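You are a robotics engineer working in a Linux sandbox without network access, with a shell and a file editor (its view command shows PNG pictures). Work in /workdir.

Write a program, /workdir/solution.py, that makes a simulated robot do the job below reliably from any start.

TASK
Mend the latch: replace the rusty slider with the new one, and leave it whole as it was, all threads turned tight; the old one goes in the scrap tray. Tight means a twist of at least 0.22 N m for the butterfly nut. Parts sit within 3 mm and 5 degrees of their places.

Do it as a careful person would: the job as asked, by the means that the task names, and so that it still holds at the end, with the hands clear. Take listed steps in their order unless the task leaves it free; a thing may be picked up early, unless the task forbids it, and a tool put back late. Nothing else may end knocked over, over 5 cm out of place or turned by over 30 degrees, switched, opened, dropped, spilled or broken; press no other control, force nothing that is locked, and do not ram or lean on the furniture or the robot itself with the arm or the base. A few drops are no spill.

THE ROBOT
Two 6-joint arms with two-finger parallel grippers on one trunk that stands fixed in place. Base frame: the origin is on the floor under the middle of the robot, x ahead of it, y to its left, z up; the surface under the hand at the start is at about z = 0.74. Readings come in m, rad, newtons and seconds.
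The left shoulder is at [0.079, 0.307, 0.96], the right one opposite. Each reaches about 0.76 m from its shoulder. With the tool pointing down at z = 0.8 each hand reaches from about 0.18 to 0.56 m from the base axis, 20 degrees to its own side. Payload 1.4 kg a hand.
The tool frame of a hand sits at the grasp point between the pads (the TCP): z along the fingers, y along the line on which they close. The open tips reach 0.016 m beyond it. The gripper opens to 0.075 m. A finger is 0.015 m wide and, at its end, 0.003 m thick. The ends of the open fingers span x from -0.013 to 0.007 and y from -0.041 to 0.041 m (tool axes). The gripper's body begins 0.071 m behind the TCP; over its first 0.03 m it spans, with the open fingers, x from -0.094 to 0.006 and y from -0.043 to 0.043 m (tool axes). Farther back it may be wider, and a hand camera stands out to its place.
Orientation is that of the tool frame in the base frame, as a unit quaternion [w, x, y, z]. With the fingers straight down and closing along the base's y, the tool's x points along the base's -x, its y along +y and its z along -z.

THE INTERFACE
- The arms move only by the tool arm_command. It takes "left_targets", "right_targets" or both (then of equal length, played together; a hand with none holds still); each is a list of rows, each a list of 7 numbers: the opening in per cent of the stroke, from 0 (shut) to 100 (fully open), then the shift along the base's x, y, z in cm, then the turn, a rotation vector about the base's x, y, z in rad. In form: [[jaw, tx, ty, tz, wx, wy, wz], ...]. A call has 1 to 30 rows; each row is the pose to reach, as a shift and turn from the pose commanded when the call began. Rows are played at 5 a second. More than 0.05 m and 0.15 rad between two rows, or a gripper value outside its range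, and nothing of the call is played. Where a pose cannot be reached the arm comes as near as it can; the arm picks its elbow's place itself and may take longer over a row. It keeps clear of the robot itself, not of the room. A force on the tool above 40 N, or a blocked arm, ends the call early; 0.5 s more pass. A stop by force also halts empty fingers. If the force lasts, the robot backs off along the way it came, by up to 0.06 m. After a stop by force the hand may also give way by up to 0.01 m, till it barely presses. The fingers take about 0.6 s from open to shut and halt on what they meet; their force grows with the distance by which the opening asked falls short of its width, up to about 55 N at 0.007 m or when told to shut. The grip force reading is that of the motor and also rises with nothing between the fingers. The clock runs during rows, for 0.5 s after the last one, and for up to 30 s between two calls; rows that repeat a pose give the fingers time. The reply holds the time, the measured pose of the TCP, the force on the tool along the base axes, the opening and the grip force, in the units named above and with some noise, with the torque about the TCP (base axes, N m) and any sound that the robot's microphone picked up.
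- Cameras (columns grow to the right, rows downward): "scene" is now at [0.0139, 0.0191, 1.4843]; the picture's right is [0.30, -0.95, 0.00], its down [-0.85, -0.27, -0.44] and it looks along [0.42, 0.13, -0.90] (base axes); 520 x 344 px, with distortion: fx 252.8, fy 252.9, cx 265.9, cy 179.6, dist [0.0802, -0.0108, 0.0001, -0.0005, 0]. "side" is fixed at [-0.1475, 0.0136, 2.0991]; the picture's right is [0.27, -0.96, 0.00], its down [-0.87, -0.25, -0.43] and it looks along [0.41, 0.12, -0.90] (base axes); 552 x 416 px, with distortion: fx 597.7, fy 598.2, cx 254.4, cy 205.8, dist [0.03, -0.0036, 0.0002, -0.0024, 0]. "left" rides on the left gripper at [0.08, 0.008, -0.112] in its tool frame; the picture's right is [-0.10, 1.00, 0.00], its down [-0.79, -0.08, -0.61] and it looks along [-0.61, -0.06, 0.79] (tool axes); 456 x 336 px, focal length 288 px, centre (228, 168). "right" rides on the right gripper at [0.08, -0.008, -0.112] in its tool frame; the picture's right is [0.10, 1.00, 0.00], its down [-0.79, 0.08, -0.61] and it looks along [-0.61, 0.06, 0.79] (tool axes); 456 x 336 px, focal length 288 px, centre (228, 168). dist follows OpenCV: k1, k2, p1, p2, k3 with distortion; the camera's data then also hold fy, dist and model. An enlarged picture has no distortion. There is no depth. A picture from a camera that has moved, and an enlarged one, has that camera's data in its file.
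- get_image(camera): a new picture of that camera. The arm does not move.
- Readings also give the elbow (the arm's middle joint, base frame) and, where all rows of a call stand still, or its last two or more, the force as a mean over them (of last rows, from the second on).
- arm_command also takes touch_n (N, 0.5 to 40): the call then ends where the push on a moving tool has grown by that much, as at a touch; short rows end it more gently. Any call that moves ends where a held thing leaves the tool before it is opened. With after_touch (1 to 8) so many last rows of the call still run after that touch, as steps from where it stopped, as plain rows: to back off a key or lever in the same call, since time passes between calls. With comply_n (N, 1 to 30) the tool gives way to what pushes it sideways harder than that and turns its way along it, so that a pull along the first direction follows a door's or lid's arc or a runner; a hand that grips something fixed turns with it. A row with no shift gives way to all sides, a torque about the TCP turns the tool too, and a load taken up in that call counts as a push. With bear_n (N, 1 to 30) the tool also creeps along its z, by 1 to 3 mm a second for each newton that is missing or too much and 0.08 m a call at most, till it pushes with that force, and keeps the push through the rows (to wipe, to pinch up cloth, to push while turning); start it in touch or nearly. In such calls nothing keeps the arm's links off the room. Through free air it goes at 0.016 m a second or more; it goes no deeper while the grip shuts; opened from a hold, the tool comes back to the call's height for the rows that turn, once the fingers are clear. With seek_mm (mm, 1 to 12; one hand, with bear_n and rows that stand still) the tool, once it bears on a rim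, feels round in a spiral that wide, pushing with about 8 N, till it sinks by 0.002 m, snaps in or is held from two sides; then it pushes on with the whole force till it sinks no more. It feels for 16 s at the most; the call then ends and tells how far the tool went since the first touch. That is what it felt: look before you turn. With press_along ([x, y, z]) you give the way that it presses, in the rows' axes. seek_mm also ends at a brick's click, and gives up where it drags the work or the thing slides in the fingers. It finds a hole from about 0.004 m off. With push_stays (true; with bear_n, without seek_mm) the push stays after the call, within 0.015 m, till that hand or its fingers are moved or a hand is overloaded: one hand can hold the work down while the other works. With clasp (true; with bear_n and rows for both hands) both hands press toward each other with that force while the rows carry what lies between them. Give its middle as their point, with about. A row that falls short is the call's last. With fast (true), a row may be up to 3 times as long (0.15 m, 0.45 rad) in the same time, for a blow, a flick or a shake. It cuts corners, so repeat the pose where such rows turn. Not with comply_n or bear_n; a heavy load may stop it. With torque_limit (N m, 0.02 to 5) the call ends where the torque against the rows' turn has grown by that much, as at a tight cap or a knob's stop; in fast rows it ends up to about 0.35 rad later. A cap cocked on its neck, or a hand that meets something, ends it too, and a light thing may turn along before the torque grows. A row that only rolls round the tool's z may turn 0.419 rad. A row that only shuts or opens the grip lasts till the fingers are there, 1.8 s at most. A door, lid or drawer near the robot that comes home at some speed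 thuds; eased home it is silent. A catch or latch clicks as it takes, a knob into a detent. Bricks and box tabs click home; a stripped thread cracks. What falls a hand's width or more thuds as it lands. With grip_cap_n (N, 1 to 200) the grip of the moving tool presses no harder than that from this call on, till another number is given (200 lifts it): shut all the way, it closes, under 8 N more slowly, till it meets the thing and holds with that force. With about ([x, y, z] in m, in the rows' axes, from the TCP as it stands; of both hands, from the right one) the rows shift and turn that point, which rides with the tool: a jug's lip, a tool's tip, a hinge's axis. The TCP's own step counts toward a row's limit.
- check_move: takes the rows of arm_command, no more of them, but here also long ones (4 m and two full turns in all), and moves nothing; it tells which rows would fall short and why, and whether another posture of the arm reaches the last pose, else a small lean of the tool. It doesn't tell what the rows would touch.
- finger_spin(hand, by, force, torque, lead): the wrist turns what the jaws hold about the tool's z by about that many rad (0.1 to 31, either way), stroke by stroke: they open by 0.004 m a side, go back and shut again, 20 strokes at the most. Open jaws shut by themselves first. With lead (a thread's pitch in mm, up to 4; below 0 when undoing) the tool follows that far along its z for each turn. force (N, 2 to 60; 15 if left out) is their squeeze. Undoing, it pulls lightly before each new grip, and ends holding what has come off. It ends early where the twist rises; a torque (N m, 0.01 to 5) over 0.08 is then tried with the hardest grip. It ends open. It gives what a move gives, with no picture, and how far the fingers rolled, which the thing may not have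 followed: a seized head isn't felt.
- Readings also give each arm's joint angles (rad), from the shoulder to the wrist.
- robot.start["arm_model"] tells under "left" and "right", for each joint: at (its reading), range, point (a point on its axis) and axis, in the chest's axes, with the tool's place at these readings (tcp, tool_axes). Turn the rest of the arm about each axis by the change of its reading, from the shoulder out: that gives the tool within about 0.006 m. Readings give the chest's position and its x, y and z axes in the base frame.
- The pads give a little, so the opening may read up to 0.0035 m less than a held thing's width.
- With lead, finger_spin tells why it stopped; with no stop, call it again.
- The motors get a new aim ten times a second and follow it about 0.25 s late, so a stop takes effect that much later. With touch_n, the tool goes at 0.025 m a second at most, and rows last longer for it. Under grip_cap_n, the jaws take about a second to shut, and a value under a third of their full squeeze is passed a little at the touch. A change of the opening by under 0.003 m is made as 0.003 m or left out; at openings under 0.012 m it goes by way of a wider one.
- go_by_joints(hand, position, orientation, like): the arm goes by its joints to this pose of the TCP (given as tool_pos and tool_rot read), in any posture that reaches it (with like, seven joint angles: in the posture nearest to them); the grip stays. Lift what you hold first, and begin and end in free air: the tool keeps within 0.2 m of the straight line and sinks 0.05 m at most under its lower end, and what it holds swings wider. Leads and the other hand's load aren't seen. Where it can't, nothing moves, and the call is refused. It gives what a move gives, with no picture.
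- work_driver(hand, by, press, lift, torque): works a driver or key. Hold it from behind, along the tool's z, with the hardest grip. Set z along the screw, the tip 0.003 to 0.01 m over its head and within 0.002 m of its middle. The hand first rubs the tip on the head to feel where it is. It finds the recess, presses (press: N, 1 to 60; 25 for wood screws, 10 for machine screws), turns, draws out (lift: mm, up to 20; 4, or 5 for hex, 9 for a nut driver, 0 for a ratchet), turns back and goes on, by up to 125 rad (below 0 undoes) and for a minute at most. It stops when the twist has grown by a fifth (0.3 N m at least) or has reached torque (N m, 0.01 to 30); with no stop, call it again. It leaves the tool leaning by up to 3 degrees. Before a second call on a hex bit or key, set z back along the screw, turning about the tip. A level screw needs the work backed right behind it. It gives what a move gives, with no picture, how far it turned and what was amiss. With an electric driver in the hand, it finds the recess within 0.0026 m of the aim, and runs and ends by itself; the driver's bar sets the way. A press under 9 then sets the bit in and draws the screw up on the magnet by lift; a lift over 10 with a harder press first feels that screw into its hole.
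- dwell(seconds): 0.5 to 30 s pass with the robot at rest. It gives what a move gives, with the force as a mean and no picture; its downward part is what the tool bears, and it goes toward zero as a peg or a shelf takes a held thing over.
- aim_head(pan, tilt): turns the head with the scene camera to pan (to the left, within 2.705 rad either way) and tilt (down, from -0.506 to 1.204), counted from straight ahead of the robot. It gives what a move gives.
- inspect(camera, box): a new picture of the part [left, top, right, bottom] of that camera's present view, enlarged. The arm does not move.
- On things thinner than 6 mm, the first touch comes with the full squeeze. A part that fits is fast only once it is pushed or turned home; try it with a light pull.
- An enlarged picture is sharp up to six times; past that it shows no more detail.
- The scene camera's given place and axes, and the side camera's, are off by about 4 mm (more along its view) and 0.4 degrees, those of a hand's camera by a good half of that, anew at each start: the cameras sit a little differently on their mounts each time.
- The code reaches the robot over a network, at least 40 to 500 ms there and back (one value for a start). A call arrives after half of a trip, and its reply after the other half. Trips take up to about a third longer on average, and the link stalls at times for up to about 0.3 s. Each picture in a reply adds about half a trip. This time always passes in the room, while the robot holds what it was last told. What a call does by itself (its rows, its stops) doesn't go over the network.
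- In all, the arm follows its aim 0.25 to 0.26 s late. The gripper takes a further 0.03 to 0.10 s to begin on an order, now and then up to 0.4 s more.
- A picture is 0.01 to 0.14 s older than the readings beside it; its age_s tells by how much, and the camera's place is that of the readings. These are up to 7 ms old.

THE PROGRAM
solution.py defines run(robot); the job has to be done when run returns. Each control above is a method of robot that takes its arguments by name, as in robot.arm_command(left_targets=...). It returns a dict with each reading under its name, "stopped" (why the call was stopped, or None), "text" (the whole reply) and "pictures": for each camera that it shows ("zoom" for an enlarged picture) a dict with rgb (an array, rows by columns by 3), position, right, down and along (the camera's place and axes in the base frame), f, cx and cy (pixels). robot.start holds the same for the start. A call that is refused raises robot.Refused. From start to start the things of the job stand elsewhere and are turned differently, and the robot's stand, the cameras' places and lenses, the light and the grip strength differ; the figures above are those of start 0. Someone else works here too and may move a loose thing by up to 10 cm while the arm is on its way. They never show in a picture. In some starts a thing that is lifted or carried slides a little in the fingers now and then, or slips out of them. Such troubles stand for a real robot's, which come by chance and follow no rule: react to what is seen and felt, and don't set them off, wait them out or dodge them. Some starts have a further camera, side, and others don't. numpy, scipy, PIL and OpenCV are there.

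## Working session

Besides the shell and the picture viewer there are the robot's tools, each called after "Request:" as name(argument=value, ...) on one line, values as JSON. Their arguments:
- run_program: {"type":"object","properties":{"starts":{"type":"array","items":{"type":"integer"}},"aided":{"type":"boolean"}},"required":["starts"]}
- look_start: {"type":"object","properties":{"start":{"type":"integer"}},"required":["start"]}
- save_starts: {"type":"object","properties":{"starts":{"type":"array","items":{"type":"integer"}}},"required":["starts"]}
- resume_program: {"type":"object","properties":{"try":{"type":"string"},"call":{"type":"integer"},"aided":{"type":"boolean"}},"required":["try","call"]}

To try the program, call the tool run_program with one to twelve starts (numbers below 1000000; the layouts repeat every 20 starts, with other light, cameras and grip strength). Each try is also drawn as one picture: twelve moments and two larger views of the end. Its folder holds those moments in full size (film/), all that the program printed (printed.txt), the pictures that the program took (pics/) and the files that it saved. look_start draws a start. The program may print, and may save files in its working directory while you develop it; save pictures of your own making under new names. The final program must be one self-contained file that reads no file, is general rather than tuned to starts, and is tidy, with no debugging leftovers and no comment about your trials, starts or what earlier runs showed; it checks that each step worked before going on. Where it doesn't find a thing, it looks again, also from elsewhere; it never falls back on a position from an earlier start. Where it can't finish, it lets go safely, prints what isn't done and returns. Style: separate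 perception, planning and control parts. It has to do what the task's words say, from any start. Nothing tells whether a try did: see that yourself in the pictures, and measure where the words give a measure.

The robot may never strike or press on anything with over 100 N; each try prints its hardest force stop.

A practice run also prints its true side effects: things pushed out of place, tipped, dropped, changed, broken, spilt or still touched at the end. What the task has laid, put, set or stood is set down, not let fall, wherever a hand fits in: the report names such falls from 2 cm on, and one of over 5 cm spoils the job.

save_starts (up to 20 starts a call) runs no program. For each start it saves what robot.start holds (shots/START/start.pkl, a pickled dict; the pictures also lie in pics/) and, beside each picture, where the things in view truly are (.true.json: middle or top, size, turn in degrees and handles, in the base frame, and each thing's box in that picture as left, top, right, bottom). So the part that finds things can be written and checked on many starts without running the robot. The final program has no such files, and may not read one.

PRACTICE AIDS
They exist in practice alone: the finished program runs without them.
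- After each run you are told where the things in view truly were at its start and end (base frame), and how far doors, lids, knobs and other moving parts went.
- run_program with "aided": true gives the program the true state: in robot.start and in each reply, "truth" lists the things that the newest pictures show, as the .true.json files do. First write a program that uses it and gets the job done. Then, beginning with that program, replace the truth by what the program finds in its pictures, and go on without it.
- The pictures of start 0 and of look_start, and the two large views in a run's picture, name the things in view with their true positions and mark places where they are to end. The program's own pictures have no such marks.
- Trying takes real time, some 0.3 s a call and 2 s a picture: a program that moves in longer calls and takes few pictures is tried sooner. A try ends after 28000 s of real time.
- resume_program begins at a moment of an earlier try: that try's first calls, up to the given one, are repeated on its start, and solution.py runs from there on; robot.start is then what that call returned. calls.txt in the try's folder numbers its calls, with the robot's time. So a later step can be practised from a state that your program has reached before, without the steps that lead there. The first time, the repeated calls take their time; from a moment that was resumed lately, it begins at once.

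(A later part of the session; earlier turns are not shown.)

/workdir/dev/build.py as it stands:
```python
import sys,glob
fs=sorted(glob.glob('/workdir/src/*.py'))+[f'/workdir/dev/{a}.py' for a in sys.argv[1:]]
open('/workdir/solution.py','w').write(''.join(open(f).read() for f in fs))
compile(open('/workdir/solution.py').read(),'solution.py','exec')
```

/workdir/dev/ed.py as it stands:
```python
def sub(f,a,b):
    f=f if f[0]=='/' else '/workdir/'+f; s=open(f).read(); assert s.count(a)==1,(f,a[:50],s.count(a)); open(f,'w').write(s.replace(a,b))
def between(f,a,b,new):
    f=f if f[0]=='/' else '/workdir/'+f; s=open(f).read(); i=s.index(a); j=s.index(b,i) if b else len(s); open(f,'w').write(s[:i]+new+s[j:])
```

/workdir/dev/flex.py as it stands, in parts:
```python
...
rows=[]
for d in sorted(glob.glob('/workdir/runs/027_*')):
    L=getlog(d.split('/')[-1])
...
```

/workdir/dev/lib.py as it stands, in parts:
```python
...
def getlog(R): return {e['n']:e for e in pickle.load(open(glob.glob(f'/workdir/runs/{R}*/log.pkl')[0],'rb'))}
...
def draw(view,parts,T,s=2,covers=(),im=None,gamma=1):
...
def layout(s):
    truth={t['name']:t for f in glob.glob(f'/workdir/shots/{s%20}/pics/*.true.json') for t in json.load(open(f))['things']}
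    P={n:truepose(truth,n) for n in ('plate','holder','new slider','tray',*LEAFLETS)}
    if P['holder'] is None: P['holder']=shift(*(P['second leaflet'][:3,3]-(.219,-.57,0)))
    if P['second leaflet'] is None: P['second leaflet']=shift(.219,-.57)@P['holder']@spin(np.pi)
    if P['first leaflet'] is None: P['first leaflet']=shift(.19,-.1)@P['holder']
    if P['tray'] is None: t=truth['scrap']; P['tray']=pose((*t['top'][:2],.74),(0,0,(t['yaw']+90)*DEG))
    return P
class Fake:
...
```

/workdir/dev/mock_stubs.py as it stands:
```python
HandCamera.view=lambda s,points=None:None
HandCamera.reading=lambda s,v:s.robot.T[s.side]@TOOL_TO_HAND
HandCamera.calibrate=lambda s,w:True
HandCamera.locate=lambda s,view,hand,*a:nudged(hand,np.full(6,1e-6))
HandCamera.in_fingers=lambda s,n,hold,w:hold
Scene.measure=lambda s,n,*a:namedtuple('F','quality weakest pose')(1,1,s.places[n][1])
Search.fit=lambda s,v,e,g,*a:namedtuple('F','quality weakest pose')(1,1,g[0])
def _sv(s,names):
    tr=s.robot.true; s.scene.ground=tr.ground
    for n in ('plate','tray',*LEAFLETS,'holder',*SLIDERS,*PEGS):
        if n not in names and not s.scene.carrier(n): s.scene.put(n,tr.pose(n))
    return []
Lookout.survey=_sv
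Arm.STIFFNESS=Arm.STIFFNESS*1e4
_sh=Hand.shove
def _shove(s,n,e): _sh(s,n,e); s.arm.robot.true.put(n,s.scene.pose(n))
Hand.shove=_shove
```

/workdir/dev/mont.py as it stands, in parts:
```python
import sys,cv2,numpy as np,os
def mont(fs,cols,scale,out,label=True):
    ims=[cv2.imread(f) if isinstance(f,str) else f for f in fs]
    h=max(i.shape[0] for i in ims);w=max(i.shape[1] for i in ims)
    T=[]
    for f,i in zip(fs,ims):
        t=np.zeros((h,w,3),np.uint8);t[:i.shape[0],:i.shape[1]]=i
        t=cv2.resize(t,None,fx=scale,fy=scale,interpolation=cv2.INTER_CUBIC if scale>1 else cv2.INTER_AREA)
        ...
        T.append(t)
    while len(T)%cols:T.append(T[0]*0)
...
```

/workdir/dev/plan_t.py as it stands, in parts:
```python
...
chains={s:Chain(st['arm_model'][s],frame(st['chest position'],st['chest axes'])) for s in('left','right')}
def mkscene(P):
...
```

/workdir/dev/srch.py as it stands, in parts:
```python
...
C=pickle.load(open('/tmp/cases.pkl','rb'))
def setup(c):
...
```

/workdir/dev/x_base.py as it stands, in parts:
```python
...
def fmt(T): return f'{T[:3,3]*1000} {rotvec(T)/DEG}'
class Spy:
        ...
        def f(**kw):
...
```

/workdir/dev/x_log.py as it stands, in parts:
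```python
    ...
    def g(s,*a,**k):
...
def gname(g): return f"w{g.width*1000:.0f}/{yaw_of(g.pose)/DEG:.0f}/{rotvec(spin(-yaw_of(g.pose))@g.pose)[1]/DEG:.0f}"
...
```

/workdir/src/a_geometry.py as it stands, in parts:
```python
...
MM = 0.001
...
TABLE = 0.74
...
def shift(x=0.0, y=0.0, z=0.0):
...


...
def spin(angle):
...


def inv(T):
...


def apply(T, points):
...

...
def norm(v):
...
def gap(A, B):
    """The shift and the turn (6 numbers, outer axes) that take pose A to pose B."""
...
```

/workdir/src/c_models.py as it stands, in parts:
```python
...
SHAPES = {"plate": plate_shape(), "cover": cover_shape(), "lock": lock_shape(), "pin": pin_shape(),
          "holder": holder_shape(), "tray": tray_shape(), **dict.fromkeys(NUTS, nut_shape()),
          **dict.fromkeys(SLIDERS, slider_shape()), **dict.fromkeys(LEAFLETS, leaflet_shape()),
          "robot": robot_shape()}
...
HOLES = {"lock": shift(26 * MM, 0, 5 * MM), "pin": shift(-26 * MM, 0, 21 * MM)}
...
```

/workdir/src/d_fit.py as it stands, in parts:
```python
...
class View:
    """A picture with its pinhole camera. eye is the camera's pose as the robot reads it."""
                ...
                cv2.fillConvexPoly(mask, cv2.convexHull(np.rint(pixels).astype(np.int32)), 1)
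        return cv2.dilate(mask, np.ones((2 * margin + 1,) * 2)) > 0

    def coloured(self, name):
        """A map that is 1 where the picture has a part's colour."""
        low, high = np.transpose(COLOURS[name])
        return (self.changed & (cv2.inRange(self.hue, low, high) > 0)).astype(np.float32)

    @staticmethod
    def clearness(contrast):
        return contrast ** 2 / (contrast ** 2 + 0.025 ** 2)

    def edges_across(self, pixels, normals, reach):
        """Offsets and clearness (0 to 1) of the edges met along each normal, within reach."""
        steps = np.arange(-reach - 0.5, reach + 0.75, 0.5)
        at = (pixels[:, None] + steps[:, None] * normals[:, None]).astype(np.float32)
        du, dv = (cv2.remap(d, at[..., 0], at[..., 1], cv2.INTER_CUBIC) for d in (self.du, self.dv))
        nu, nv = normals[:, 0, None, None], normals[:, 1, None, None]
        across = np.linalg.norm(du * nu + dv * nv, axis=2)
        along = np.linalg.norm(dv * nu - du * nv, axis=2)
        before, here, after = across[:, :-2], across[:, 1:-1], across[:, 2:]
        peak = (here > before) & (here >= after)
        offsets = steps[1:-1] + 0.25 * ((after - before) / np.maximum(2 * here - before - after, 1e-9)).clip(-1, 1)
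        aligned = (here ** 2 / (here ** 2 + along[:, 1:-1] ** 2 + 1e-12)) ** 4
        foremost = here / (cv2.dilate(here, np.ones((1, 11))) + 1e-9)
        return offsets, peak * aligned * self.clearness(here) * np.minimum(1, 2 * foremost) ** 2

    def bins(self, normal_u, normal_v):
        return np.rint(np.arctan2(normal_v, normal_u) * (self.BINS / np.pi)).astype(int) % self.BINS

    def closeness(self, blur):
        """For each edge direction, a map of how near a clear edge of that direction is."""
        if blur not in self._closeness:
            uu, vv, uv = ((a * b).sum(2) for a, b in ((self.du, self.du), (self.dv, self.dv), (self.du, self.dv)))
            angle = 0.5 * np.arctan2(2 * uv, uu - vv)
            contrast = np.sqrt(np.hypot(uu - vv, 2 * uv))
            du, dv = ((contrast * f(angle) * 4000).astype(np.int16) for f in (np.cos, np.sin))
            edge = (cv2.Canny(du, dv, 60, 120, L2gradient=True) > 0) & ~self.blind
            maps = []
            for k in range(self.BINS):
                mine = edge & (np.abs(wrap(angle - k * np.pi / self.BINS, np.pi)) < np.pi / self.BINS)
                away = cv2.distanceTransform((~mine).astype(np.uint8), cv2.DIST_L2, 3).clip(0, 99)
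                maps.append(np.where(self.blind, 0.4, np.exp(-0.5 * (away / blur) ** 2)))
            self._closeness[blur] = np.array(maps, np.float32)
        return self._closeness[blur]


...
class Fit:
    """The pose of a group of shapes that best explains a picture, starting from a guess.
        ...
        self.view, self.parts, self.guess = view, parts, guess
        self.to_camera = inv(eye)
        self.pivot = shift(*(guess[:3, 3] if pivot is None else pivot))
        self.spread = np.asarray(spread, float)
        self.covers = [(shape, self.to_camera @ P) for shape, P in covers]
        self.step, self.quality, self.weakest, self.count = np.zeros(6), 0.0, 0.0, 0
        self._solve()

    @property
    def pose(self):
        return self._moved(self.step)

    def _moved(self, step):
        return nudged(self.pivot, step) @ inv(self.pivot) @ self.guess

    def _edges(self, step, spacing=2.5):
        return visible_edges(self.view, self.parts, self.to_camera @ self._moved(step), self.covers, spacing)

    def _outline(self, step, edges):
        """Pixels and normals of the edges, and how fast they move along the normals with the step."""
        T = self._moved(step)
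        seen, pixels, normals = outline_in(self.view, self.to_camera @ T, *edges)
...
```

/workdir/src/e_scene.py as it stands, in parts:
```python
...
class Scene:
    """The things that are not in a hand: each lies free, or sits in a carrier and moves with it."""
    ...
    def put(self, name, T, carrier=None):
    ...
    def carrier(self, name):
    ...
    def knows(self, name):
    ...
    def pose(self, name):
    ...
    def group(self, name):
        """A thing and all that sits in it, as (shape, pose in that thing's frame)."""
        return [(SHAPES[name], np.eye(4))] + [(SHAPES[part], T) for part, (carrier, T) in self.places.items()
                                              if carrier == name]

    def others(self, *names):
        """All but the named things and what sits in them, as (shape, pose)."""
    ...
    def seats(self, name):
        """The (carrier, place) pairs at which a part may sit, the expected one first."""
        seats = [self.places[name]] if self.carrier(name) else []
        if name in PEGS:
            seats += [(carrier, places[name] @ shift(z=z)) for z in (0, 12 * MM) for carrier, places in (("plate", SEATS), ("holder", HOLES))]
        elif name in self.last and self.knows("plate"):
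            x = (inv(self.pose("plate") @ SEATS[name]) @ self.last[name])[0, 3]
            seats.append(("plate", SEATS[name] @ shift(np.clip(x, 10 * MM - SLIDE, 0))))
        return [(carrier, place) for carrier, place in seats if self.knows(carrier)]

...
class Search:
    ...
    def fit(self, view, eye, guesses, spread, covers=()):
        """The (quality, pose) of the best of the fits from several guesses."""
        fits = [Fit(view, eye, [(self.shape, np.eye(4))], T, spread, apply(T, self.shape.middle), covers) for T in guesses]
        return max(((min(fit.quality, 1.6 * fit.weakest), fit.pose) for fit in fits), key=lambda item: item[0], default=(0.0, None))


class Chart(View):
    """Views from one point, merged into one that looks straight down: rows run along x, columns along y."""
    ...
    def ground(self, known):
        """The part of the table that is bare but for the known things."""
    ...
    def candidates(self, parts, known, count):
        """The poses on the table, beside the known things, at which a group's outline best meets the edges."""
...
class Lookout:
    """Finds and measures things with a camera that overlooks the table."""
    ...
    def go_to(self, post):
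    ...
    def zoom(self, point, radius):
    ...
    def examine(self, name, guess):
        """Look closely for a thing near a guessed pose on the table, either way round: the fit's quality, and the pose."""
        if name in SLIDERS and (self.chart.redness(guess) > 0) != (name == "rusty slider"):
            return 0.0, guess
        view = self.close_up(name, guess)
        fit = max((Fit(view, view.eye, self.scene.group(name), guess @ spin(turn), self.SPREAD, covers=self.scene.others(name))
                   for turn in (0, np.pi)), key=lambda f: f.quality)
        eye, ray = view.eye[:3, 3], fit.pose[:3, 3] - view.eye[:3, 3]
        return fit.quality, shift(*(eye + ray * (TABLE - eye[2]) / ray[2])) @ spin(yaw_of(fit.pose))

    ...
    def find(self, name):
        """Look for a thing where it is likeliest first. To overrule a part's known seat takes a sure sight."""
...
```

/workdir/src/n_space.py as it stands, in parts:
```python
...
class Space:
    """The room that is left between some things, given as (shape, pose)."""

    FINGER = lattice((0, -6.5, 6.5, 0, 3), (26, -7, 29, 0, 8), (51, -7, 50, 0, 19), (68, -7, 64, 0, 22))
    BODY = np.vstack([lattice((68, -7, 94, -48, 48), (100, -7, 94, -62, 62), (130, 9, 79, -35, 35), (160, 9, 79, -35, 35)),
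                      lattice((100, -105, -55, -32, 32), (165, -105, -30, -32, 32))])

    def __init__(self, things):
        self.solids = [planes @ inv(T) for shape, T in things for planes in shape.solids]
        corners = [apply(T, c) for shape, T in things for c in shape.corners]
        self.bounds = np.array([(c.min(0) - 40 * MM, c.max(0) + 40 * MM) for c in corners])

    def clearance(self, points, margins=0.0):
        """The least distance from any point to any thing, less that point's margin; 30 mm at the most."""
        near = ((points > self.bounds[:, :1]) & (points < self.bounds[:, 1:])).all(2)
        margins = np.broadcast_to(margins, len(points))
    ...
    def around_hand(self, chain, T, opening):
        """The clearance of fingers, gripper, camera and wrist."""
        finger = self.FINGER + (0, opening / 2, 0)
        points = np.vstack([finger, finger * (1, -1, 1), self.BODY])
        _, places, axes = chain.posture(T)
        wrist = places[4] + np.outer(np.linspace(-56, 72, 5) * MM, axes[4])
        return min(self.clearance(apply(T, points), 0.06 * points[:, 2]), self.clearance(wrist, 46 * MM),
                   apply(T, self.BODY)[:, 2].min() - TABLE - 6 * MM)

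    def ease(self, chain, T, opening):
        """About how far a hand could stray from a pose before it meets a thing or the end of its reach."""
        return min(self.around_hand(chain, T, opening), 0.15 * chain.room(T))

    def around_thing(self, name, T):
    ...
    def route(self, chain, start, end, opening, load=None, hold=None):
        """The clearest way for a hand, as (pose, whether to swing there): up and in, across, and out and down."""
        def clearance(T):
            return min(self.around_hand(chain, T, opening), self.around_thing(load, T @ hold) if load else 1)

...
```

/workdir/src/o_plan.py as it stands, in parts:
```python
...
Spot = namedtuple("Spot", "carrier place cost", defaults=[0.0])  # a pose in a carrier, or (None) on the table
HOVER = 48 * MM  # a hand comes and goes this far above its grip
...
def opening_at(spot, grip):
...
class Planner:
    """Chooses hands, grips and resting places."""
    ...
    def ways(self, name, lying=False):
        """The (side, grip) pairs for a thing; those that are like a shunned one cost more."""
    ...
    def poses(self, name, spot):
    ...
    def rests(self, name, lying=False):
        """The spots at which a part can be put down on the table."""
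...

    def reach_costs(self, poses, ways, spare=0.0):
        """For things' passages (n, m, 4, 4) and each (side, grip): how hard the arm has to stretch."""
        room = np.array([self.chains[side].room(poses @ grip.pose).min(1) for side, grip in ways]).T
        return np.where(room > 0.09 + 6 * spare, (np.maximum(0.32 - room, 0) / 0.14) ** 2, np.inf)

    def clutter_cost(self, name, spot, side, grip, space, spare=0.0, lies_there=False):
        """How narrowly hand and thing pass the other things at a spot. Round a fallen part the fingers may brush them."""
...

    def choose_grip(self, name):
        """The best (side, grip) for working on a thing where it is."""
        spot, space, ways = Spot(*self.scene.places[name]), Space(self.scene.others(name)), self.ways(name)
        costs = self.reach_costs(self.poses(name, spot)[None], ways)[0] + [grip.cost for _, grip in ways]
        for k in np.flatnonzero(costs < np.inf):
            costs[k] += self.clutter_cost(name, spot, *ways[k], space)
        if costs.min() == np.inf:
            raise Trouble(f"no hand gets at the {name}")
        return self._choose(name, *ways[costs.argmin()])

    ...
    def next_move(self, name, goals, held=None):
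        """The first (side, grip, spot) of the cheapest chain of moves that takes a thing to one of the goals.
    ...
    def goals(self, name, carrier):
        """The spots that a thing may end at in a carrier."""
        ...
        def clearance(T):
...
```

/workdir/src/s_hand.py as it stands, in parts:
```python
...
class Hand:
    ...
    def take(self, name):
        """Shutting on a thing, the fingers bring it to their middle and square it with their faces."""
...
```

View /workdir/v/a.png

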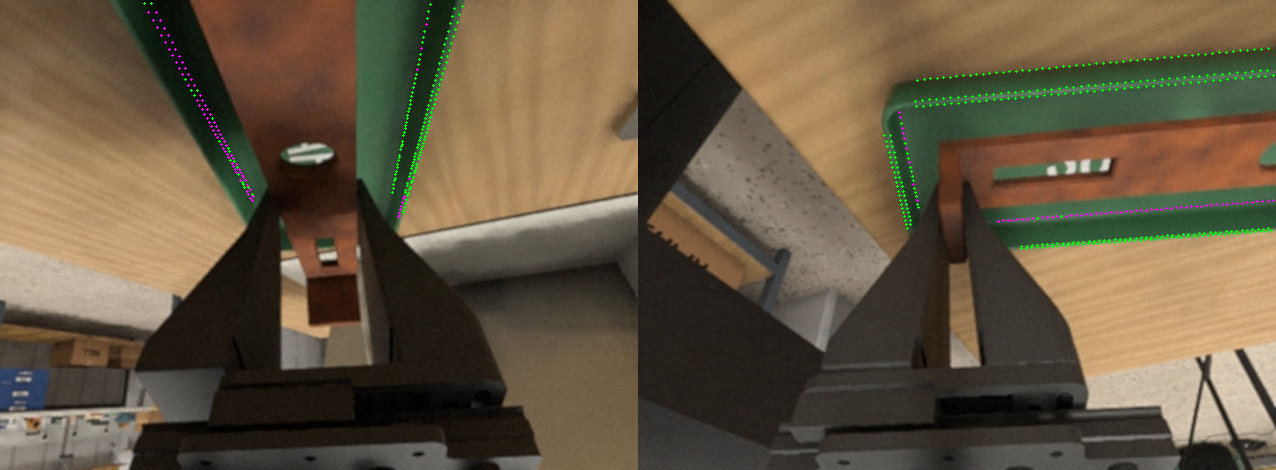

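```bash
cd /workdir/dev; cat > t.py <<'EOF'
from ed import *
sub('src/e_scene.py','''        """A thing and all that sits in it, as (shape, pose in that thing's frame)."""''','''        """A thing and all that has a set place in it, as (shape, pose in that thing's frame)."""''')
sub('src/e_scene.py','''if carrier == name]''','''if carrier == name and name != "tray"]''')
sub('src/e_scene.py','''        elif name in self.last and self.knows("plate"):''','''        elif self.carrier(name) == "tray":  # which looks the same either way round
            seats.append(("tray", spin(np.pi) @ self.places[name][1]))
        elif name in self.last and self.knows("plate"):''')
sub('src/d_fit.py','self._closeness[blur] = np.array(maps, np.float32)','self._closeness = {blur: np.array(maps, np.float32)}')
EOF
python3 t.py; cat > t.py <<'EOF'
from lib import *
for d in sorted(glob.glob('/workdir/runs/029_*'))+sorted(glob.glob('/workdir/runs/027_*'))[:8]:
    R=d.split('/')[-1]; L=getlog(R)
    first=max(n for n,e in L.items() if e['kw'].get('camera')=='scene' and 'box' not in e['kw'])
    sc=Scene(); lk=Lookout(Fake(R,first),sc); lk.go_to(lk.posts[0]); lk.chart=Chart([View(e['pic']) for e in lk.robot.L[:7]])
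    lk.find('plate')
    r=[lk.examine('tray',g) for g in lk.chart.candidates(sc.group('tray'),sc.others('tray'),4)]
    print(R,*['%.2f@%.0f'%(q,1000*norm(gap(r[0][1],T)[:3])) for q,T in r],flush=True)
EOF
python3 t.py
```

```text
029_start121 0.73@0 0.18@267 0.22@317 0.22@229
029_start122 0.83@0 0.15@838 0.19@57 0.25@783
029_start123 0.74@0 0.24@34 0.26@540 0.28@542
029_start125 0.72@0 0.18@708 0.49@15 0.22@130
029_start127 0.81@0 0.30@501 0.25@307 0.27@468
029_start129 0.76@0 0.27@164 0.27@328 0.27@147
029_start132 0.77@0 0.30@574 0.25@335 0.17@285
029_start134 0.75@0 0.35@492 0.26@293 0.19@246
029_start135 0.79@0 0.17@739 0.25@319 0.22@536
029_start136 0.82@0 0.20@261 0.31@307 0.34@516
029_start137 0.81@0 0.66@21 0.30@540 0.16@713
029_start139 0.83@0 0.28@169 0.23@511 0.26@296
027_start80 0.74@0 0.81@2 0.16@721 0.18@713
027_start82 0.82@0 0.64@41 0.15@686 0.19@61
027_start84 0.77@0 0.25@131 0.26@476 0.29@309
027_start86 0.77@0 0.17@124 0.64@22 0.28@5
027_start87 0.81@0 0.27@303 0.19@255 0.64@38
027_start88 0.83@0 0.31@7 0.25@526 0.21@104
027_start90 0.85@0 0.26@489 0.20@568 0.23@507
027_start91 0.71@0 0.20@280 0.55@44 0.27@333
```

```bash
cd /workdir/dev; cat > t.py <<'EOF'
from lib import *
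from collections import defaultdict
cv2.setNumThreads(1)
D=defaultdict(list)
for d in sorted(glob.glob('/workdir/runs/%s_*/log.pkl'%sys.argv[1])):
    R=d.split('/')[-2]; L=getlog(R)
    for n,e in L.items():
        fs=[f for f in e.get('fits',[]) if f['who'] in('examine','<genexpr>')]
        if fs and n<40:
            v=View(e['pic'])
            F=max((Fit(v,f['eye'],[(SHAPES[a],T) for a,T in f['parts']],f['guess'],f['spread'],None,[(SHAPES[a],T) for a,T in f['covers']]) for f in fs),key=lambda f:f.quality)
            D[fs[0]['parts'][0][0]].append((F.quality,F.weakest))
for k,v in D.items(): print(k,' '.join('%.0f/%.0f'%(100*a,100*b) for a,b in sorted(v)[:14]))
EOF
(python3 t.py 027 > /tmp/a.txt &) ; python3 t.py 029; sleep 5; cat /tmp/a.txt
```

```text
plate 59/58 61/60 62/60 62/61 63/61 63/62 65/63 65/64 66/65 66/65 66/65 67/65
tray 71/57 72/59 72/56 75/65 76/58 76/72 76/52 78/52 80/58 81/63 81/64 82/65
first leaflet 42/17 43/14 66/57 67/64 68/64 68/64 68/64 68/66 68/64 68/66 69/64 69/65 69/67 70/67
holder 22/7 71/68 73/70 73/71 74/73 74/72 74/71 74/72 75/73 75/73 76/73 76/73 76/74
rusty slider 61/54 61/53 62/60 62/54 64/62 65/57 66/61 74/57 78/64 79/65 79/60 82/63
plate 59/57 59/57 59/57 60/59 61/60 62/60 63/60 64/62 64/62 65/65 66/64 67/66
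tray 70/64 75/50 76/49 77/75 79/54 79/57 80/56 80/54 81/61 82/65 82/63 86/67
first leaflet 66/59 67/65 67/56 68/64 68/65 68/66 68/66 69/63 69/64 69/67 70/64 70/67 72/59 73/68
holder 68/65 69/68 72/71 72/69 73/70 75/73 76/75 76/72 76/75 77/74 77/74 78/75
rusty slider 61/57 61/58 61/55 66/61 66/63 69/55 74/66 78/60 78/57 78/58 80/60 80/60
lock 29/10 38/15 44/21 46/35
```

```bash
cd /workdir/dev; cat > t.py <<'EOF'
from ed import *
sub('src/d_fit.py','''    def _moved(self, step):''','''    @property
    def score(self):
        """The quality, cut down where edges of one direction alone are met."""
        return min(self.quality, 1.6 * self.weakest)

    def _moved(self, step):''')
sub('src/e_scene.py','''((min(fit.quality, 1.6 * fit.weakest), fit.pose) for fit in fits)''','''((fit.score, fit.pose) for fit in fits)''')
sub('src/e_scene.py','''key=lambda f: f.quality)''','''key=lambda fit: fit.score)''')
sub('src/e_scene.py','''return fit.quality, shift(''','''return fit.score, shift(''')
sub('src/e_scene.py','''either way round: the fit's quality, and the pose."""''','''either way round; returns (quality, pose)."""''')
EOF
python3 t.py; cd ..; cat src/b_shapes.py; grep -h "left the tool\|slipped from" runs/02[1-9]_*/printed.txt runs/031*/printed.txt | grep -v SLIP | cut -c1-100 | sort | uniq -c
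```

```text
# ======================================================================================
# Perception 1: shapes of the things (sizes in mm, z = 0 at each thing's foot)
# ======================================================================================

class Shape:
    """Convex solids, which hide what is behind them, and points along their edges."""

    def __init__(self, step=2.0):
        self.step = step
        self.points = np.zeros((0, 3))
        self.tangents = np.zeros((0, 3))
        self.corners = []
        self.solids = []
        self.barrels = []

    @property
    def radius(self):
        return np.linalg.norm(self.points[:, :2], axis=1).max()

    @property
    def middle(self):
        return (self.points.min(0) + self.points.max(0)) / 2

    def _add(self, points, tangents):
        self.points = np.vstack([self.points, points * MM])
        self.tangents = np.vstack([self.tangents, unit(tangents)])

    def line(self, a, b):
        a, b = np.array(a, float), np.array(b, float)
        n = max(1, int(norm(b - a) / self.step + 0.37))
        self._add(a + np.outer((np.arange(n) + 0.5) / n, b - a), np.tile(b - a, (n, 1)))
        return self

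    def outline(self, corners, z):
        for a, b in zip(corners, np.roll(corners, -1, axis=0)):
            self.line((*a, z), (*b, z))
        return self

    def circle(self, x, y, radius, z):
        n = max(12, int(2 * np.pi * radius / self.step))
        a = 2 * np.pi * np.arange(n) / n
        self._add(np.c_[x + radius * np.cos(a), y + radius * np.sin(a), np.full(n, z)],
                  np.c_[-np.sin(a), np.cos(a), np.zeros(n)])
        return self

    def solid(self, corners):
        self.corners.append(np.array(corners, float) * MM)
        self.solids.append(np.unique(ConvexHull(self.corners[-1]).equations.round(7), axis=0))
        return self

    def block(self, xs, ys, zs):
        return self.solid(list(itertools.product(xs, ys, zs)))

    def prism(self, corners, low, high, foot=True):
        self.solid([(*c, z) for c in corners for z in (low, high)]).outline(corners, high)
        if foot:
            self.outline(corners, low)
        for c in corners:
            self.line((*c, low), (*c, high))
        return self

    def box(self, x0, x1, y0, y1, low, high, foot=True):
        return self.prism([(x0, y0), (x1, y0), (x1, y1), (x0, y1)], low, high, foot)

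    def cylinder(self, x, y, radius, low, high, foot=True, top=True):
        a = np.arange(14) * np.pi / 7
        self.solid([(x + radius * np.cos(t), y + radius * np.sin(t), z) for t in a for z in (low, high)])
        self.barrels.append(np.array([x, y, radius, low, high]) * MM)
        if top:
            self.circle(x, y, radius, high)
        if foot:
            self.circle(x, y, radius, low)
        return self

    def edges(self, eye):
        """Edge points and their directions, with the flanks of cylinders as seen from eye."""
        points, tangents = [self.points], [self.tangents]
        for x, y, radius, low, high in self.barrels:
            away = np.hypot(eye[0] - x, eye[1] - y)
            if away < 1.2 * radius:
                continue
            n = max(1, int((high - low) / (self.step * MM) + 0.37))
            z = low + (np.arange(n) + 0.5) / n * (high - low)
            for side in (-1, 1):
                a = np.arctan2(eye[1] - y, eye[0] - x) + side * np.arccos(radius / away)
                points.append(np.c_[np.full(n, x + radius * np.cos(a)), np.full(n, y + radius * np.sin(a)), z])
                tangents.append(np.tile(UP, (n, 1)))
        return np.vstack(points), np.vstack(tangents)

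    def hides(self, eye, points, margin=-0.15 * MM):
        """Which of the points lie behind this shape, grown by margin, as seen from eye."""
        hidden = np.zeros(len(points), bool)
        for planes in self.solids:
            at_point = points @ planes[:, :3].T + planes[:, 3] - margin
            rate = planes[:, :3] @ eye + planes[:, 3] - margin - at_point
            cross = -at_point / np.where(np.abs(rate) < 1e-12, 1e-12, rate)
            enter = np.where(rate < 0, cross, 0).max(1).clip(0)
            leave = np.where(rate >= 0, cross, 1).min(1).clip(None, 1)
            hidden |= enter < leave
        return hidden
      6 Trouble in fitting the lock: the lock has slipped from the fingers.
      1 Trouble in fitting the new slider: the left arm stopped: stopped in row 11 (left hand): the held thi
     12 Trouble in fitting the new slider: the new slider has slipped from the fingers.
      1 Trouble in fitting the new slider: the right arm stopped: stopped in row 9 (right hand): the held th
      3 Trouble in fitting the pin: the pin has slipped from the fingers.
      1 Trouble in scrapping the rusty slider: the left arm stopped in row 8 (left hand): the held thing lef
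      1 Trouble in scrapping the rusty slider: the left arm stopped in row 9 (left hand): the held thing lef
      1 Trouble in scrapping the rusty slider: the left arm stopped: stopped in row 11 (left hand): the held
      1 Trouble in scrapping the rusty slider: the left arm stopped: stopped in row 14 (left hand): the held
      1 Trouble in scrapping the rusty slider: the left arm stopped: stopped in row 16 (left hand): the held
      1 Trouble in scrapping the rusty slider: the left arm stopped: stopped in row 8 (left hand): the held 
      1 Trouble in scrapping the rusty slider: the left arm stopped: stopped in row 9 (left hand): the held 
      5 Trouble in scrapping the rusty slider: the rusty slider has slipped from the fingers.
      6 Trouble in standing the lock in the holder: the lock has slipped from the fingers.
      3 Trouble in standing the pin in the holder: the pin has slipped from the fingers.
      1 Trouble in taking the lock out: the left arm stopped: stopped in row 8 (left hand): the held thing l
```

```bash
cd /workdir; for f in runs/029_*/trace.txt runs/031_*/trace.txt; do echo $(echo $f | cut -d/ -f2) $(grep -o "heard: [a-z ,]*" $f | sed 's/heard: //' | tr '\n' ' ') '|' $(grep -c "push_home z" $f) '|' $(grep -B1 "jaw 55" $f | grep -o "M [0-9.]*" | tr '\n' ' ') '|' rim $(grep -c "pass_rim z" $f) seat $(grep -c "slide z" $f); done
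```

```text
029_start121 pop pop snap snap | 5 | | rim 6 seat 5
029_start122 pop pop snap snap | 5 | | rim 6 seat 6
029_start123 pop pop snap snap | 4 | | rim 6 seat 5
029_start125 pop pop snap snap | 4 | | rim 6 seat 4
029_start127 pop pop snap snap | 5 | | rim 8 seat 4
029_start129 pop pop snap snap | 5 | | rim 6 seat 6
029_start132 pop pop snap snap | 4 | | rim 6 seat 5
029_start134 pop pop snap snap | 3 | | rim 6 seat 4
029_start135 pop pop snap snap | 5 | | rim 6 seat 4
029_start136 pop pop snap snap | 5 | | rim 6 seat 5
029_start137 pop pop snap snap | 5 | | rim 9 seat 4
029_start139 pop pop snap snap | 5 | | rim 6 seat 4
031_start105 pop pop | 0 | | rim 2 seat 1
031_start107 pop pop | 0 | | rim 1 seat 0
031_start109 pop pop snap snap | 5 | M 0.55 M 0.58 | rim 7 seat 4
031_start112 pop pop snap snap | 5 | M 0.53 M 0.53 | rim 6 seat 4
031_start140 pop pop snap snap | 5 | M 0.53 M 0.55 | rim 7 seat 6
031_start141 pop pop snap snap | 5 | M 0.54 M 0.51 | rim 6 seat 7
031_start142 pop pop | 0 | | rim 2 seat 6
031_start143 pop pop snap snap | 5 | M 0.54 M 0.52 | rim 6 seat 5
031_start144 pop pop | 0 | | rim 1 seat 0
031_start146 pop | 0 | | rim 0 seat 0
031_start148 pop pop | 0 | | rim 2 seat 1
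031_start94 pop pop snap snap | 5 | M 0.57 M 0.53 | rim 6 seat 5
```

```bash
cd /workdir/dev; cat > t.py <<'EOF'
from srch import *
c=C[34]; lk=setup(c); n=c['name']; sc=lk.scene; lk.find(n); sc.ground=lk.chart.ground(sc.others()); T=sc.pose(n)
print(fmt(inv(sc.pose('plate'))@T), apply(inv(sc.pose('plate'))@T,(0,0,.0285))*1000)
pl=Planner(sc,chains); ways=pl.ways(n,True); sp=Spot(None,T); space=Space(sc.others(n))
rc=pl.reach_costs(pl.poses(n,sp)[None],ways)[0]
r=[(space.around_hand(chains[s],T@g.pose,g.opening)*1000,s[0]+gname(g),c_) for (s,g),c_ in zip(ways,rc)]
print([('%.1f'%a,b,'%.0f'%c_) for a,b,c_ in sorted(r,reverse=True)[:8]])
print([('%.1f'%a,b,'%.0f'%c_) for a,b,c_ in sorted(r,reverse=True) if c_<1e9][:8])
v=lk.zoom(T[:3,3],.09); cv2.imwrite('/workdir/v/a.png',draw(v,[(SHAPES[n],np.eye(4))],inv(v.eye)@T,1.3))
EOF
python3 t.py
```

```text
[-147.5    4.4   24.4] [-154.1    8.5   92.5] [-172.6    5.8   11. ]
[('15.1', 'rw15/0/-125', 'inf'), ('15.1', 'lw15/0/-125', '0'), ('13.8', 'rw15/0/-120', 'inf'), ('13.8', 'lw15/0/-120', '0'), ('13.6', 'rw15/0/-130', 'inf'), ('13.6', 'lw15/0/-130', '0'), ('12.2', 'rw15/0/-135', 'inf'), ('12.2', 'lw15/0/-135', '0')]
[('15.1', 'lw15/0/-125', '0'), ('13.8', 'lw15/0/-120', '0'), ('13.6', 'lw15/0/-130', '0'), ('12.2', 'lw15/0/-135', '0'), ('10.9', 'lw15/0/-140', '0'), ('8.9', 'lw15/180/110', '3'), ('7.4', 'lw15/180/115', '2'), ('6.0', 'lw15/0/-115', '0')]
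```

```bash
cd /workdir/dev; cat > t.py <<'EOF'
from srch import *
c=C[34]; lk=setup(c); n=c['name']; sc=lk.scene; lk.find(n); sc.ground=lk.chart.ground(sc.others()); T=sc.pose(n)
pl=Planner(sc,chains); ways=pl.ways(n,True); sp=Spot(None,T); space=Space(sc.others(n))
print({k:v[0] for k,v in sc.places.items()})
G=pl.goals(n,'holder'); rc=pl.reach_costs(np.array([pl.poses(n,s) for s in G]),ways)
ok={}
for i,k in np.argwhere(rc<1e9):
    if k not in ok and pl.clutter_cost(n,G[i],*ways[k],space)<1e9: ok[k]=i
print('holder',[ways[k][0][0]+gname(ways[k][1])[3:] for k in sorted(ok)])
R=pl.rests(n,True); rc=pl.reach_costs(np.array([pl.poses(n,s) for s in R]),ways,pl.SPARE); rng=np.random.default_rng(0); out=[]
for k,w in enumerate(ways):
    if w[0]=='left':
        I=rng.permutation(np.flatnonzero(rc[:,k]<1e9))[:12]; out.append(gname(w[1])[4:]+':%d/%d'%(sum(pl.clutter_cost(n,R[i],*w,space,pl.SPARE)<1e9 for i in I),len(I)))
print(len(R),*out)
print([(gname(w[1]),round(pl.clutter_cost(n,sp,*w,space,0,True),1)) for w in ways if w[0]=='left' and space.around_hand(chains['left'],T@w[1].pose,w[1].opening)>0])
EOF
python3 t.py
```

```text
{'cover': 'plate', 'lock': 'holder', 'first nut': 'plate', 'second nut': 'plate', 'rusty slider': 'plate', 'robot': None, 'plate': None, 'tray': None, 'holder': None, 'first leaflet': None, 'second leaflet': None, 'new slider': None, 'pin': None}
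holder ['l/0/20', 'l/0/15', 'l/0/10', 'l/0/5', 'l/0/0', 'l/0/-5', 'l/0/-10', 'l/0/-15', 'l/0/-20', 'l/0/-25', 'l/0/-30', 'l/0/-35', 'l/0/-40', 'l/0/-45', 'l/0/-50', 'l/0/-55', 'l/0/-60', 'l/180/-20', 'l/180/-15', 'l/180/-10', 'l/180/-5', 'l/180/0', 'l/180/5', 'l/180/10', 'l/180/15', 'l/180/20', 'l/180/25', 'l/180/30', 'l/180/35', 'l/180/40', 'l/180/45', 'l/180/50', 'l/180/55']
2532 0/20:0/0 0/15:0/0 0/10:0/0 0/5:0/0 0/0:0/12 0/-5:0/12 0/-10:0/12 0/-15:0/12 0/-20:0/12 0/-25:0/12 0/-30:0/12 0/-35:0/12 0/-40:0/12 0/-45:0/12 0/-50:0/12 0/-55:0/12 0/-60:0/12 0/-65:2/12 0/-70:5/12 0/-75:5/12 0/-80:8/12 0/-85:5/12 0/-90:9/12 0/-95:7/12 0/-100:8/12 0/-105:5/12 0/-110:8/12 0/-115:8/12 0/-120:8/12 0/-125:7/12 0/-130:4/12 0/-135:0/12 0/-140:0/12 0/-145:0/12 180/-20:0/0 180/-15:0/0 180/-10:0/11 180/-5:0/12 180/0:0/12 180/5:0/12 180/10:0/12 180/15:0/12 180/20:0/12 180/25:0/12 180/30:0/12 180/35:0/12 180/40:0/12 180/45:0/12 180/50:0/12 180/55:0/12 180/60:3/12 180/65:6/12 180/70:7/12 180/75:8/12 180/80:8/12 180/85:5/12 180/90:8/12 180/95:6/12 180/100:9/12 180/105:10/12 180/110:7/12 180/115:6/12 180/120:3/12 180/125:3/12 180/130:0/12 180/135:0/12 180/140:0/12 180/145:0/12
[('w15/0/-115', np.float64(1.3)), ('w15/0/-120', np.float64(0.0)), ('w15/0/-125', 0.0), ('w15/0/-130', np.float64(0.0)), ('w15/0/-135', np.float64(0.1)), ('w15/0/-140', np.float64(0.3)), ('w15/0/-145', np.float64(1.4)), ('w15/180/95', np.float64(1.4)), ('w15/180/100', np.float64(0.4)), ('w15/180/105', np.float64(0.3)), ('w15/180/110', np.float64(0.6)), ('w15/180/115', np.float64(0.9)), ('w15/180/120', np.float64(1.4)), ('w15/180/125', np.float64(1.9)), ('w15/180/130', np.float64(17.2))]
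```

```bash
cd /workdir/dev; cat > t.py <<'EOF'
from ed import *
f='src/n_space.py'
sub(f,'''(165, -105, -30, -32, 32))])
''','''(165, -105, -30, -32, 32))])
    HULL = BODY[ConvexHull(BODY).vertices]
''')
sub(f,'''self.clearance(wrist, 46 * MM),
                   apply(T, self.BODY)[:, 2].min() - TABLE - 6 * MM)
''','''self.clearance(wrist, 46 * MM))

    @classmethod
    def over_table(cls, T):
        """The clearance of gripper and camera over the table, for one hand pose or an array of them."""
        return (T[..., 2, :3] @ cls.HULL.T).min(-1) + T[..., 2, 3] - TABLE - 6 * MM
''')
sub(f,'''min(self.around_hand(chain, T, opening), 0.15 * chain.room(T))''','''min(self.around_hand(chain, T, opening), self.over_table(T), 0.15 * chain.room(T))''')
sub(f,'''return min(self.around_hand(chain, T, opening), self.around_thing(load''','''return min(self.around_hand(chain, T, opening), self.over_table(T), self.around_thing(load''')
f='src/o_plan.py'
between(f,'    def reach_costs','    def choose_grip','''    @staticmethod
    def narrowness(clearance):
        cost = (np.maximum(15 * MM - clearance, 0) / (8 * MM)) ** 2 + (np.maximum(4 * MM - clearance, 0) / MM) ** 2
        return np.where(clearance > -2 * MM, cost, np.inf)

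    def reach_costs(self, poses, ways, spare=0.0):
        """For things' passages (n, m, 4, 4) and each (side, grip): how hard the arm has to stretch and to stoop."""
        room = np.array([self.chains[side].room(poses @ grip.pose).min(1) for side, grip in ways]).T
        height = np.array([Space.over_table(poses[:, 0] @ grip.pose) for _, grip in ways]).T
        return np.where(room > 0.09 + 6 * spare, (np.maximum(0.32 - room, 0) / 0.14) ** 2, np.inf) + self.narrowness(height)

    def clutter_cost(self, name, spot, side, grip, space, spare=0.0, lies_there=False):
        """How narrowly hand and thing pass the other things at a spot. Round a fallen part the fingers may brush them."""
        poses, chain, opening = self.poses(name, spot), self.chains[side], opening_at(spot, grip)
        least = min(space.around_hand(chain, T @ grip.pose, opening) for T in [*poses, shift(z=HOVER) @ poses[0]])
        if lies_there and not spot.carrier:
            return self.narrowness(least)
        if least < 0.5 * MM:
            return np.inf
        space = Space(self.scene.others(name, spot.carrier)) if spot.carrier else space
        least = min(min(space.around_hand(chain, T @ grip.pose, opening), space.around_thing(name, T)) for T in poses)
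        return np.inf if least < 3 * MM + spare else self.narrowness(least)

''')
EOF
python3 t.py; (python3 plan_t.py $(seq 0 19) > /tmp/plan2.txt 2>&1 &); timeout 500 python3 srch.py p 33 34 46 2>&1 | tail; sleep 70; diff <(sed 's/ [0-9]*s$//' /tmp/plan.txt) <(sed 's/ [0-9]*s$//' /tmp/plan2.txt) | cut -c1-200
```

```text
33 loc  54 54 15 13 52 [-2  0 -1] 96/102 lw24/0/-95 c3 lw24/0/-55 c28 14+4s
34 pin  61 [ 5 10  0] 118/119 lw15/0/-120 c14 lw15/180/55 c30 6+2s
46 loc  57 29 42 15 16 [-4  7  1] 81/83 lw24/180/60 c8 lw24/0/-55 c30 10+4s
8c8
< 1 H10 loc:lw24/0/0r0.33 pin:lw15/0/0r0.34 rus:lw6/90/-10>(30,54,-120)r0.46 rus:lw6/-90/0r0.29 new:lw6/-90/0>(42,2,-40)r0.57 new:lw6/90/-10r0.56
---
> 1 H10 loc:lw24/0/0r0.32 pin:lw15/0/0r0.34 rus:lw6/90/-10>(30,54,-120)r0.46 rus:lw6/-90/0r0.29 new:lw6/-90/0>(42,2,-40)r0.57 new:lw6/90/-10r0.56
12,13c12,13
< 5 H35 loc:lw24/0/0r0.32 pin:lw15/0/0r0.45 rus:lw6/90/0>(26,60,-90)r0.34 rus:lw6/90/-40r0.32 new:lw6/90/10r0.53
< 6 loc:lw24/0/-30r0.38 pin:lw15/0/10r0.26 rus:lw6/90/-10>(34,-6,-90)r0.36 rus:rw6/90/0r0.34 new:rw6/90/0>(42,-6,-40)r0.38 new:lw6/90/-10r0.36
---
> 5 H35 loc:lw24/0/0r0.36 pin:lw15/0/0r0.45 rus:lw6/90/0>(26,60,-90)r0.34 rus:lw6/90/-40r0.32 new:lw6/90/10r0.53
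> 6 loc:lw24/0/-30r0.38 pin:lw15/15/10r0.26 rus:lw6/90/-10>(34,-6,-90)r0.36 rus:rw6/90/0r0.34 new:rw6/90/0>(42,-6,-40)r0.38 new:lw6/90/-10r0.36
15c15
< 8 loc:lw24/0/-30r0.38 pin:lw15/0/10r0.26 rus:lw6/90/0>(34,5,-90)r0.51 rus:rw6/90/-30r0.28 new:rw30/180/-15>(36,-1,-80)r0.41 new:lw6/90/0r0.51
---
> 8 loc:lw24/0/-30r0.38 pin:lw15/15/10r0.26 rus:lw6/90/0>(34,5,-90)r0.51 rus:rw6/90/-30r0.28 new:rw30/180/-15>(36,-1,-80)r0.41 new:lw6/90/0r0.51
18c18
< 11 loc:lw24/165/-20r0.26 pin:lw15/0/0r0.28 rus:lw6/90/-30r0.26 new:lw6/90/-10r0.36
---
> 11 loc:lw24/0/-20r0.26 pin:lw15/180/0r0.28 rus:lw6/90/-30r0.26 new:lw6/90/-10r0.36
20c20
< 13 H21 loc:lw24/0/10r0.26 pin:lw15/0/0r0.33 rus:lw6/90/-40r0.31 new:lw6/-90/0>(30,6,120)r0.42 new:lw6/90/0r0.39
---
> 13 H21 loc:lw24/0/10r0.25 pin:lw15/0/0r0.33 rus:lw6/90/-40r0.31 new:lw6/-90/0>(30,6,120)r0.42 new:lw6/90/0r0.39
25c25
< 18 H11 loc:lw24/0/10r0.25 pin:lw15/0/0r0.34 rus:lw6/90/0>(30,-1,-90)r0.40 rus:rw6/90/0r0.30 new:rw6/90/0>(40,-7,-40)r0.47 new:lw6/90/0r0.40
---
> 18 H11 loc:lw24/0/-20r0.39 pin:lw15/0/0r0.34 rus:lw6/90/0>(30,-1,-90)r0.40 rus:rw6/90/0r0.30 new:rw6/90/0>(40,-7,-40)r0.47 new:lw6/90/0r0.40
```

```bash
cd /workdir/dev; cat > t.py <<'EOF'
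from plan_t import *
n=sys.argv[1]; rng=np.random.default_rng(1)
for s in range(20):
    res=[]
    for k in range(2):
        sc=mkscene(layout(s)); pl=Planner(sc,chains)
        if n=='pin': sc.put('lock',HOLES['lock'],'holder')
        R=[r for r in pl.rests(n,True) if min(norm(gap(r.place,sc.pose(c))[:2])-d for c,d in (('plate',.16),('holder',.1)))<0]
        r=R[rng.integers(len(R))]; sc.put(n,r.place); out=[]; t=time.time()
        try:
            while sc.carrier(n)!='holder' and len(out)<6:
                sd,g,sp=pl.next_move(n,pl.goals(n,'holder')); out.append(sd[0]+gname(g)[1:])
                A=pl.poses(n,Spot(*sc.places[n])); B=pl.poses(n,sp)
                Space(sc.others()).route(chains[sd],chains[sd].parked,A[-1]@g.pose,g.opening); sc.take(n)
                Space(sc.others()).route(chains[sd],A[-1]@g.pose,B[-1]@g.pose,g.width,n,inv(g.pose))
                sc.put(n,sp.place,sp.carrier)
        except Trouble as e: out.append('!!'+str(e)[:14]+str(np.round(r.place[:2,3]*100)))
        res.append(' '.join(out)+' %.0fs'%(time.time()-t))
    print(s,' | '.join(res),flush=True)
EOF
(timeout 550 python3 t.py pin > /tmp/a.txt &) ; timeout 550 python3 t.py lock; sleep 20; cat /tmp/a.txt
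```

```text
0 l16/0/-80 l24/0/-55 7s | l24/180/50 3s
1 l24/0/-55 2s | l24/0/-55 3s
2 l24/180/110 l24/0/-55 7s | l24/180/50 3s
3 !!no hand can ta[49. 64.] 2s | l16/0/-110 l24/0/-55 4s
4 l24/0/-55 3s | l24/180/45 4s
5 l24/0/-55 2s | l16/0/-70 l24/0/-55 5s
6 l24/0/-55 2s | l24/180/45 3s
7 l24/180/50 7s | l16/0/-70 l24/0/-55 5s
8 l24/180/45 2s | l24/180/45 2s
9 l16/180/55 l24/0/-55 7s | r16/0/-75 l24/0/-55 8s
10 l24/180/45 2s | l16/0/-75 l24/0/-55 4s
11 l24/0/-55 3s | l24/180/45 3s
12 l16/180/50 l24/0/-55 6s | l16/180/65 l24/0/-55 5s
13 l24/0/-55 3s | l16/0/-100 l24/0/-55 5s
14 l16/0/-100 l24/0/-55 4s | l16/0/-100 l24/0/-55 5s
15 l16/0/-105 l24/0/-55 5s | l24/0/-55 2s
16 l16/0/-80 l24/0/-55 4s | l16/0/-70 l24/0/-55 4s
17 l24/0/-55 2s | l24/180/50 3s
18 l16/0/-105 l24/0/-55 4s | l24/0/-55 1s
19 l24/180/45 2s | l24/180/50 2s
0 l15/180/55 3s | l15/0/-100 l15/180/55 4s
1 l15/0/-105 l15/180/55 3s | l15/0/-110 l15/180/55 3s
2 l15/180/55 1s | l15/180/70 l15/180/55 3s
3 !!no hand can ta[50. 63.] 1s | !!no hand can ta[54. 65.] 1s
4 l15/0/-70 l15/180/55 4s | l15/180/85 l15/180/55 4s
5 l15/0/-115 l15/180/55 3s | !!no hand can ta[42. 48.] 1s
6 l15/180/60 l15/180/55 2s | l15/180/115 l15/180/55 2s
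7 !!no hand can ta[22. 28.] 2s | l15/0/-90 l15/180/55 4s
8 l15/180/55 1s | l15/0/-130 l15/180/55 2s
9 l15/0/-105 l15/180/55 5s | l15/0/-90 l15/180/55 5s
10 l15/0/-100 l15/180/55 3s | l15/0/-90 l15/180/55 3s
11 l15/0/-110 l15/180/55 3s | l15/0/-75 l15/180/55 4s
12 l15/0/-100 l15/180/55 5s | l15/0/-110 l15/180/55 3s
13 l15/0/-65 l15/180/55 6s | l15/180/55 2s
14 l15/0/-115 l15/180/55 4s | l15/0/-70 l15/180/55 4s
15 l15/0/-125 l15/180/55 6s | l15/180/75 l15/180/55 6s
16 l15/0/-100 l15/180/55 2s | l15/0/-90 l15/180/55 3s
17 l15/0/-75 l15/180/55 4s | l15/180/100 l15/180/55 4s
18 l15/180/55 1s | l15/180/55 2s
19 l15/180/65 l15/180/55 4s | l15/180/95 l15/180/55 4s
```

```bash
cd /workdir; sed "s/SL\['plan'\]=\[opts.*/SL['plan']=[opts[rng.integers(2)],opts[2+rng.integers(2)]]/" dev/x_slip.py > dev/x_slip2.py; grep -n "SL\['plan'\]=" dev/x_slip2.py; cd dev; python3 mock.py 13 5 2>&1 | tail -4; cd ..; python3 dev/build.py x_base x_log x_slip2; rm -rf old/src_032; cp -r src old/src_032
```

```text
8:        SL['plan']=[opts[rng.integers(2)],opts[2+rng.integers(2)]]
13 hol:lw60/0/-20> loc:lw24/0/10>holder pin:lw15/0/0>holder rus:lw6/90/-40>tray new:lw6/-90/0> new:lw6/90/0>plate pin:lw15/0/0>plate loc:lw24/0/10>plate The latch is mended.
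    177 moves 633s cpu 10s
5 hol:lw60/0/0> loc:lw24/0/0>holder pin:lw15/0/0>holder rus:lw6/90/0> rus:lw6/90/-40>tray new:lw6/90/10>plate pin:lw15/0/0>plate loc:lw24/0/0>plate hol:lw60/0/0> The latch is mended.
    188 moves 655s cpu 9s
```

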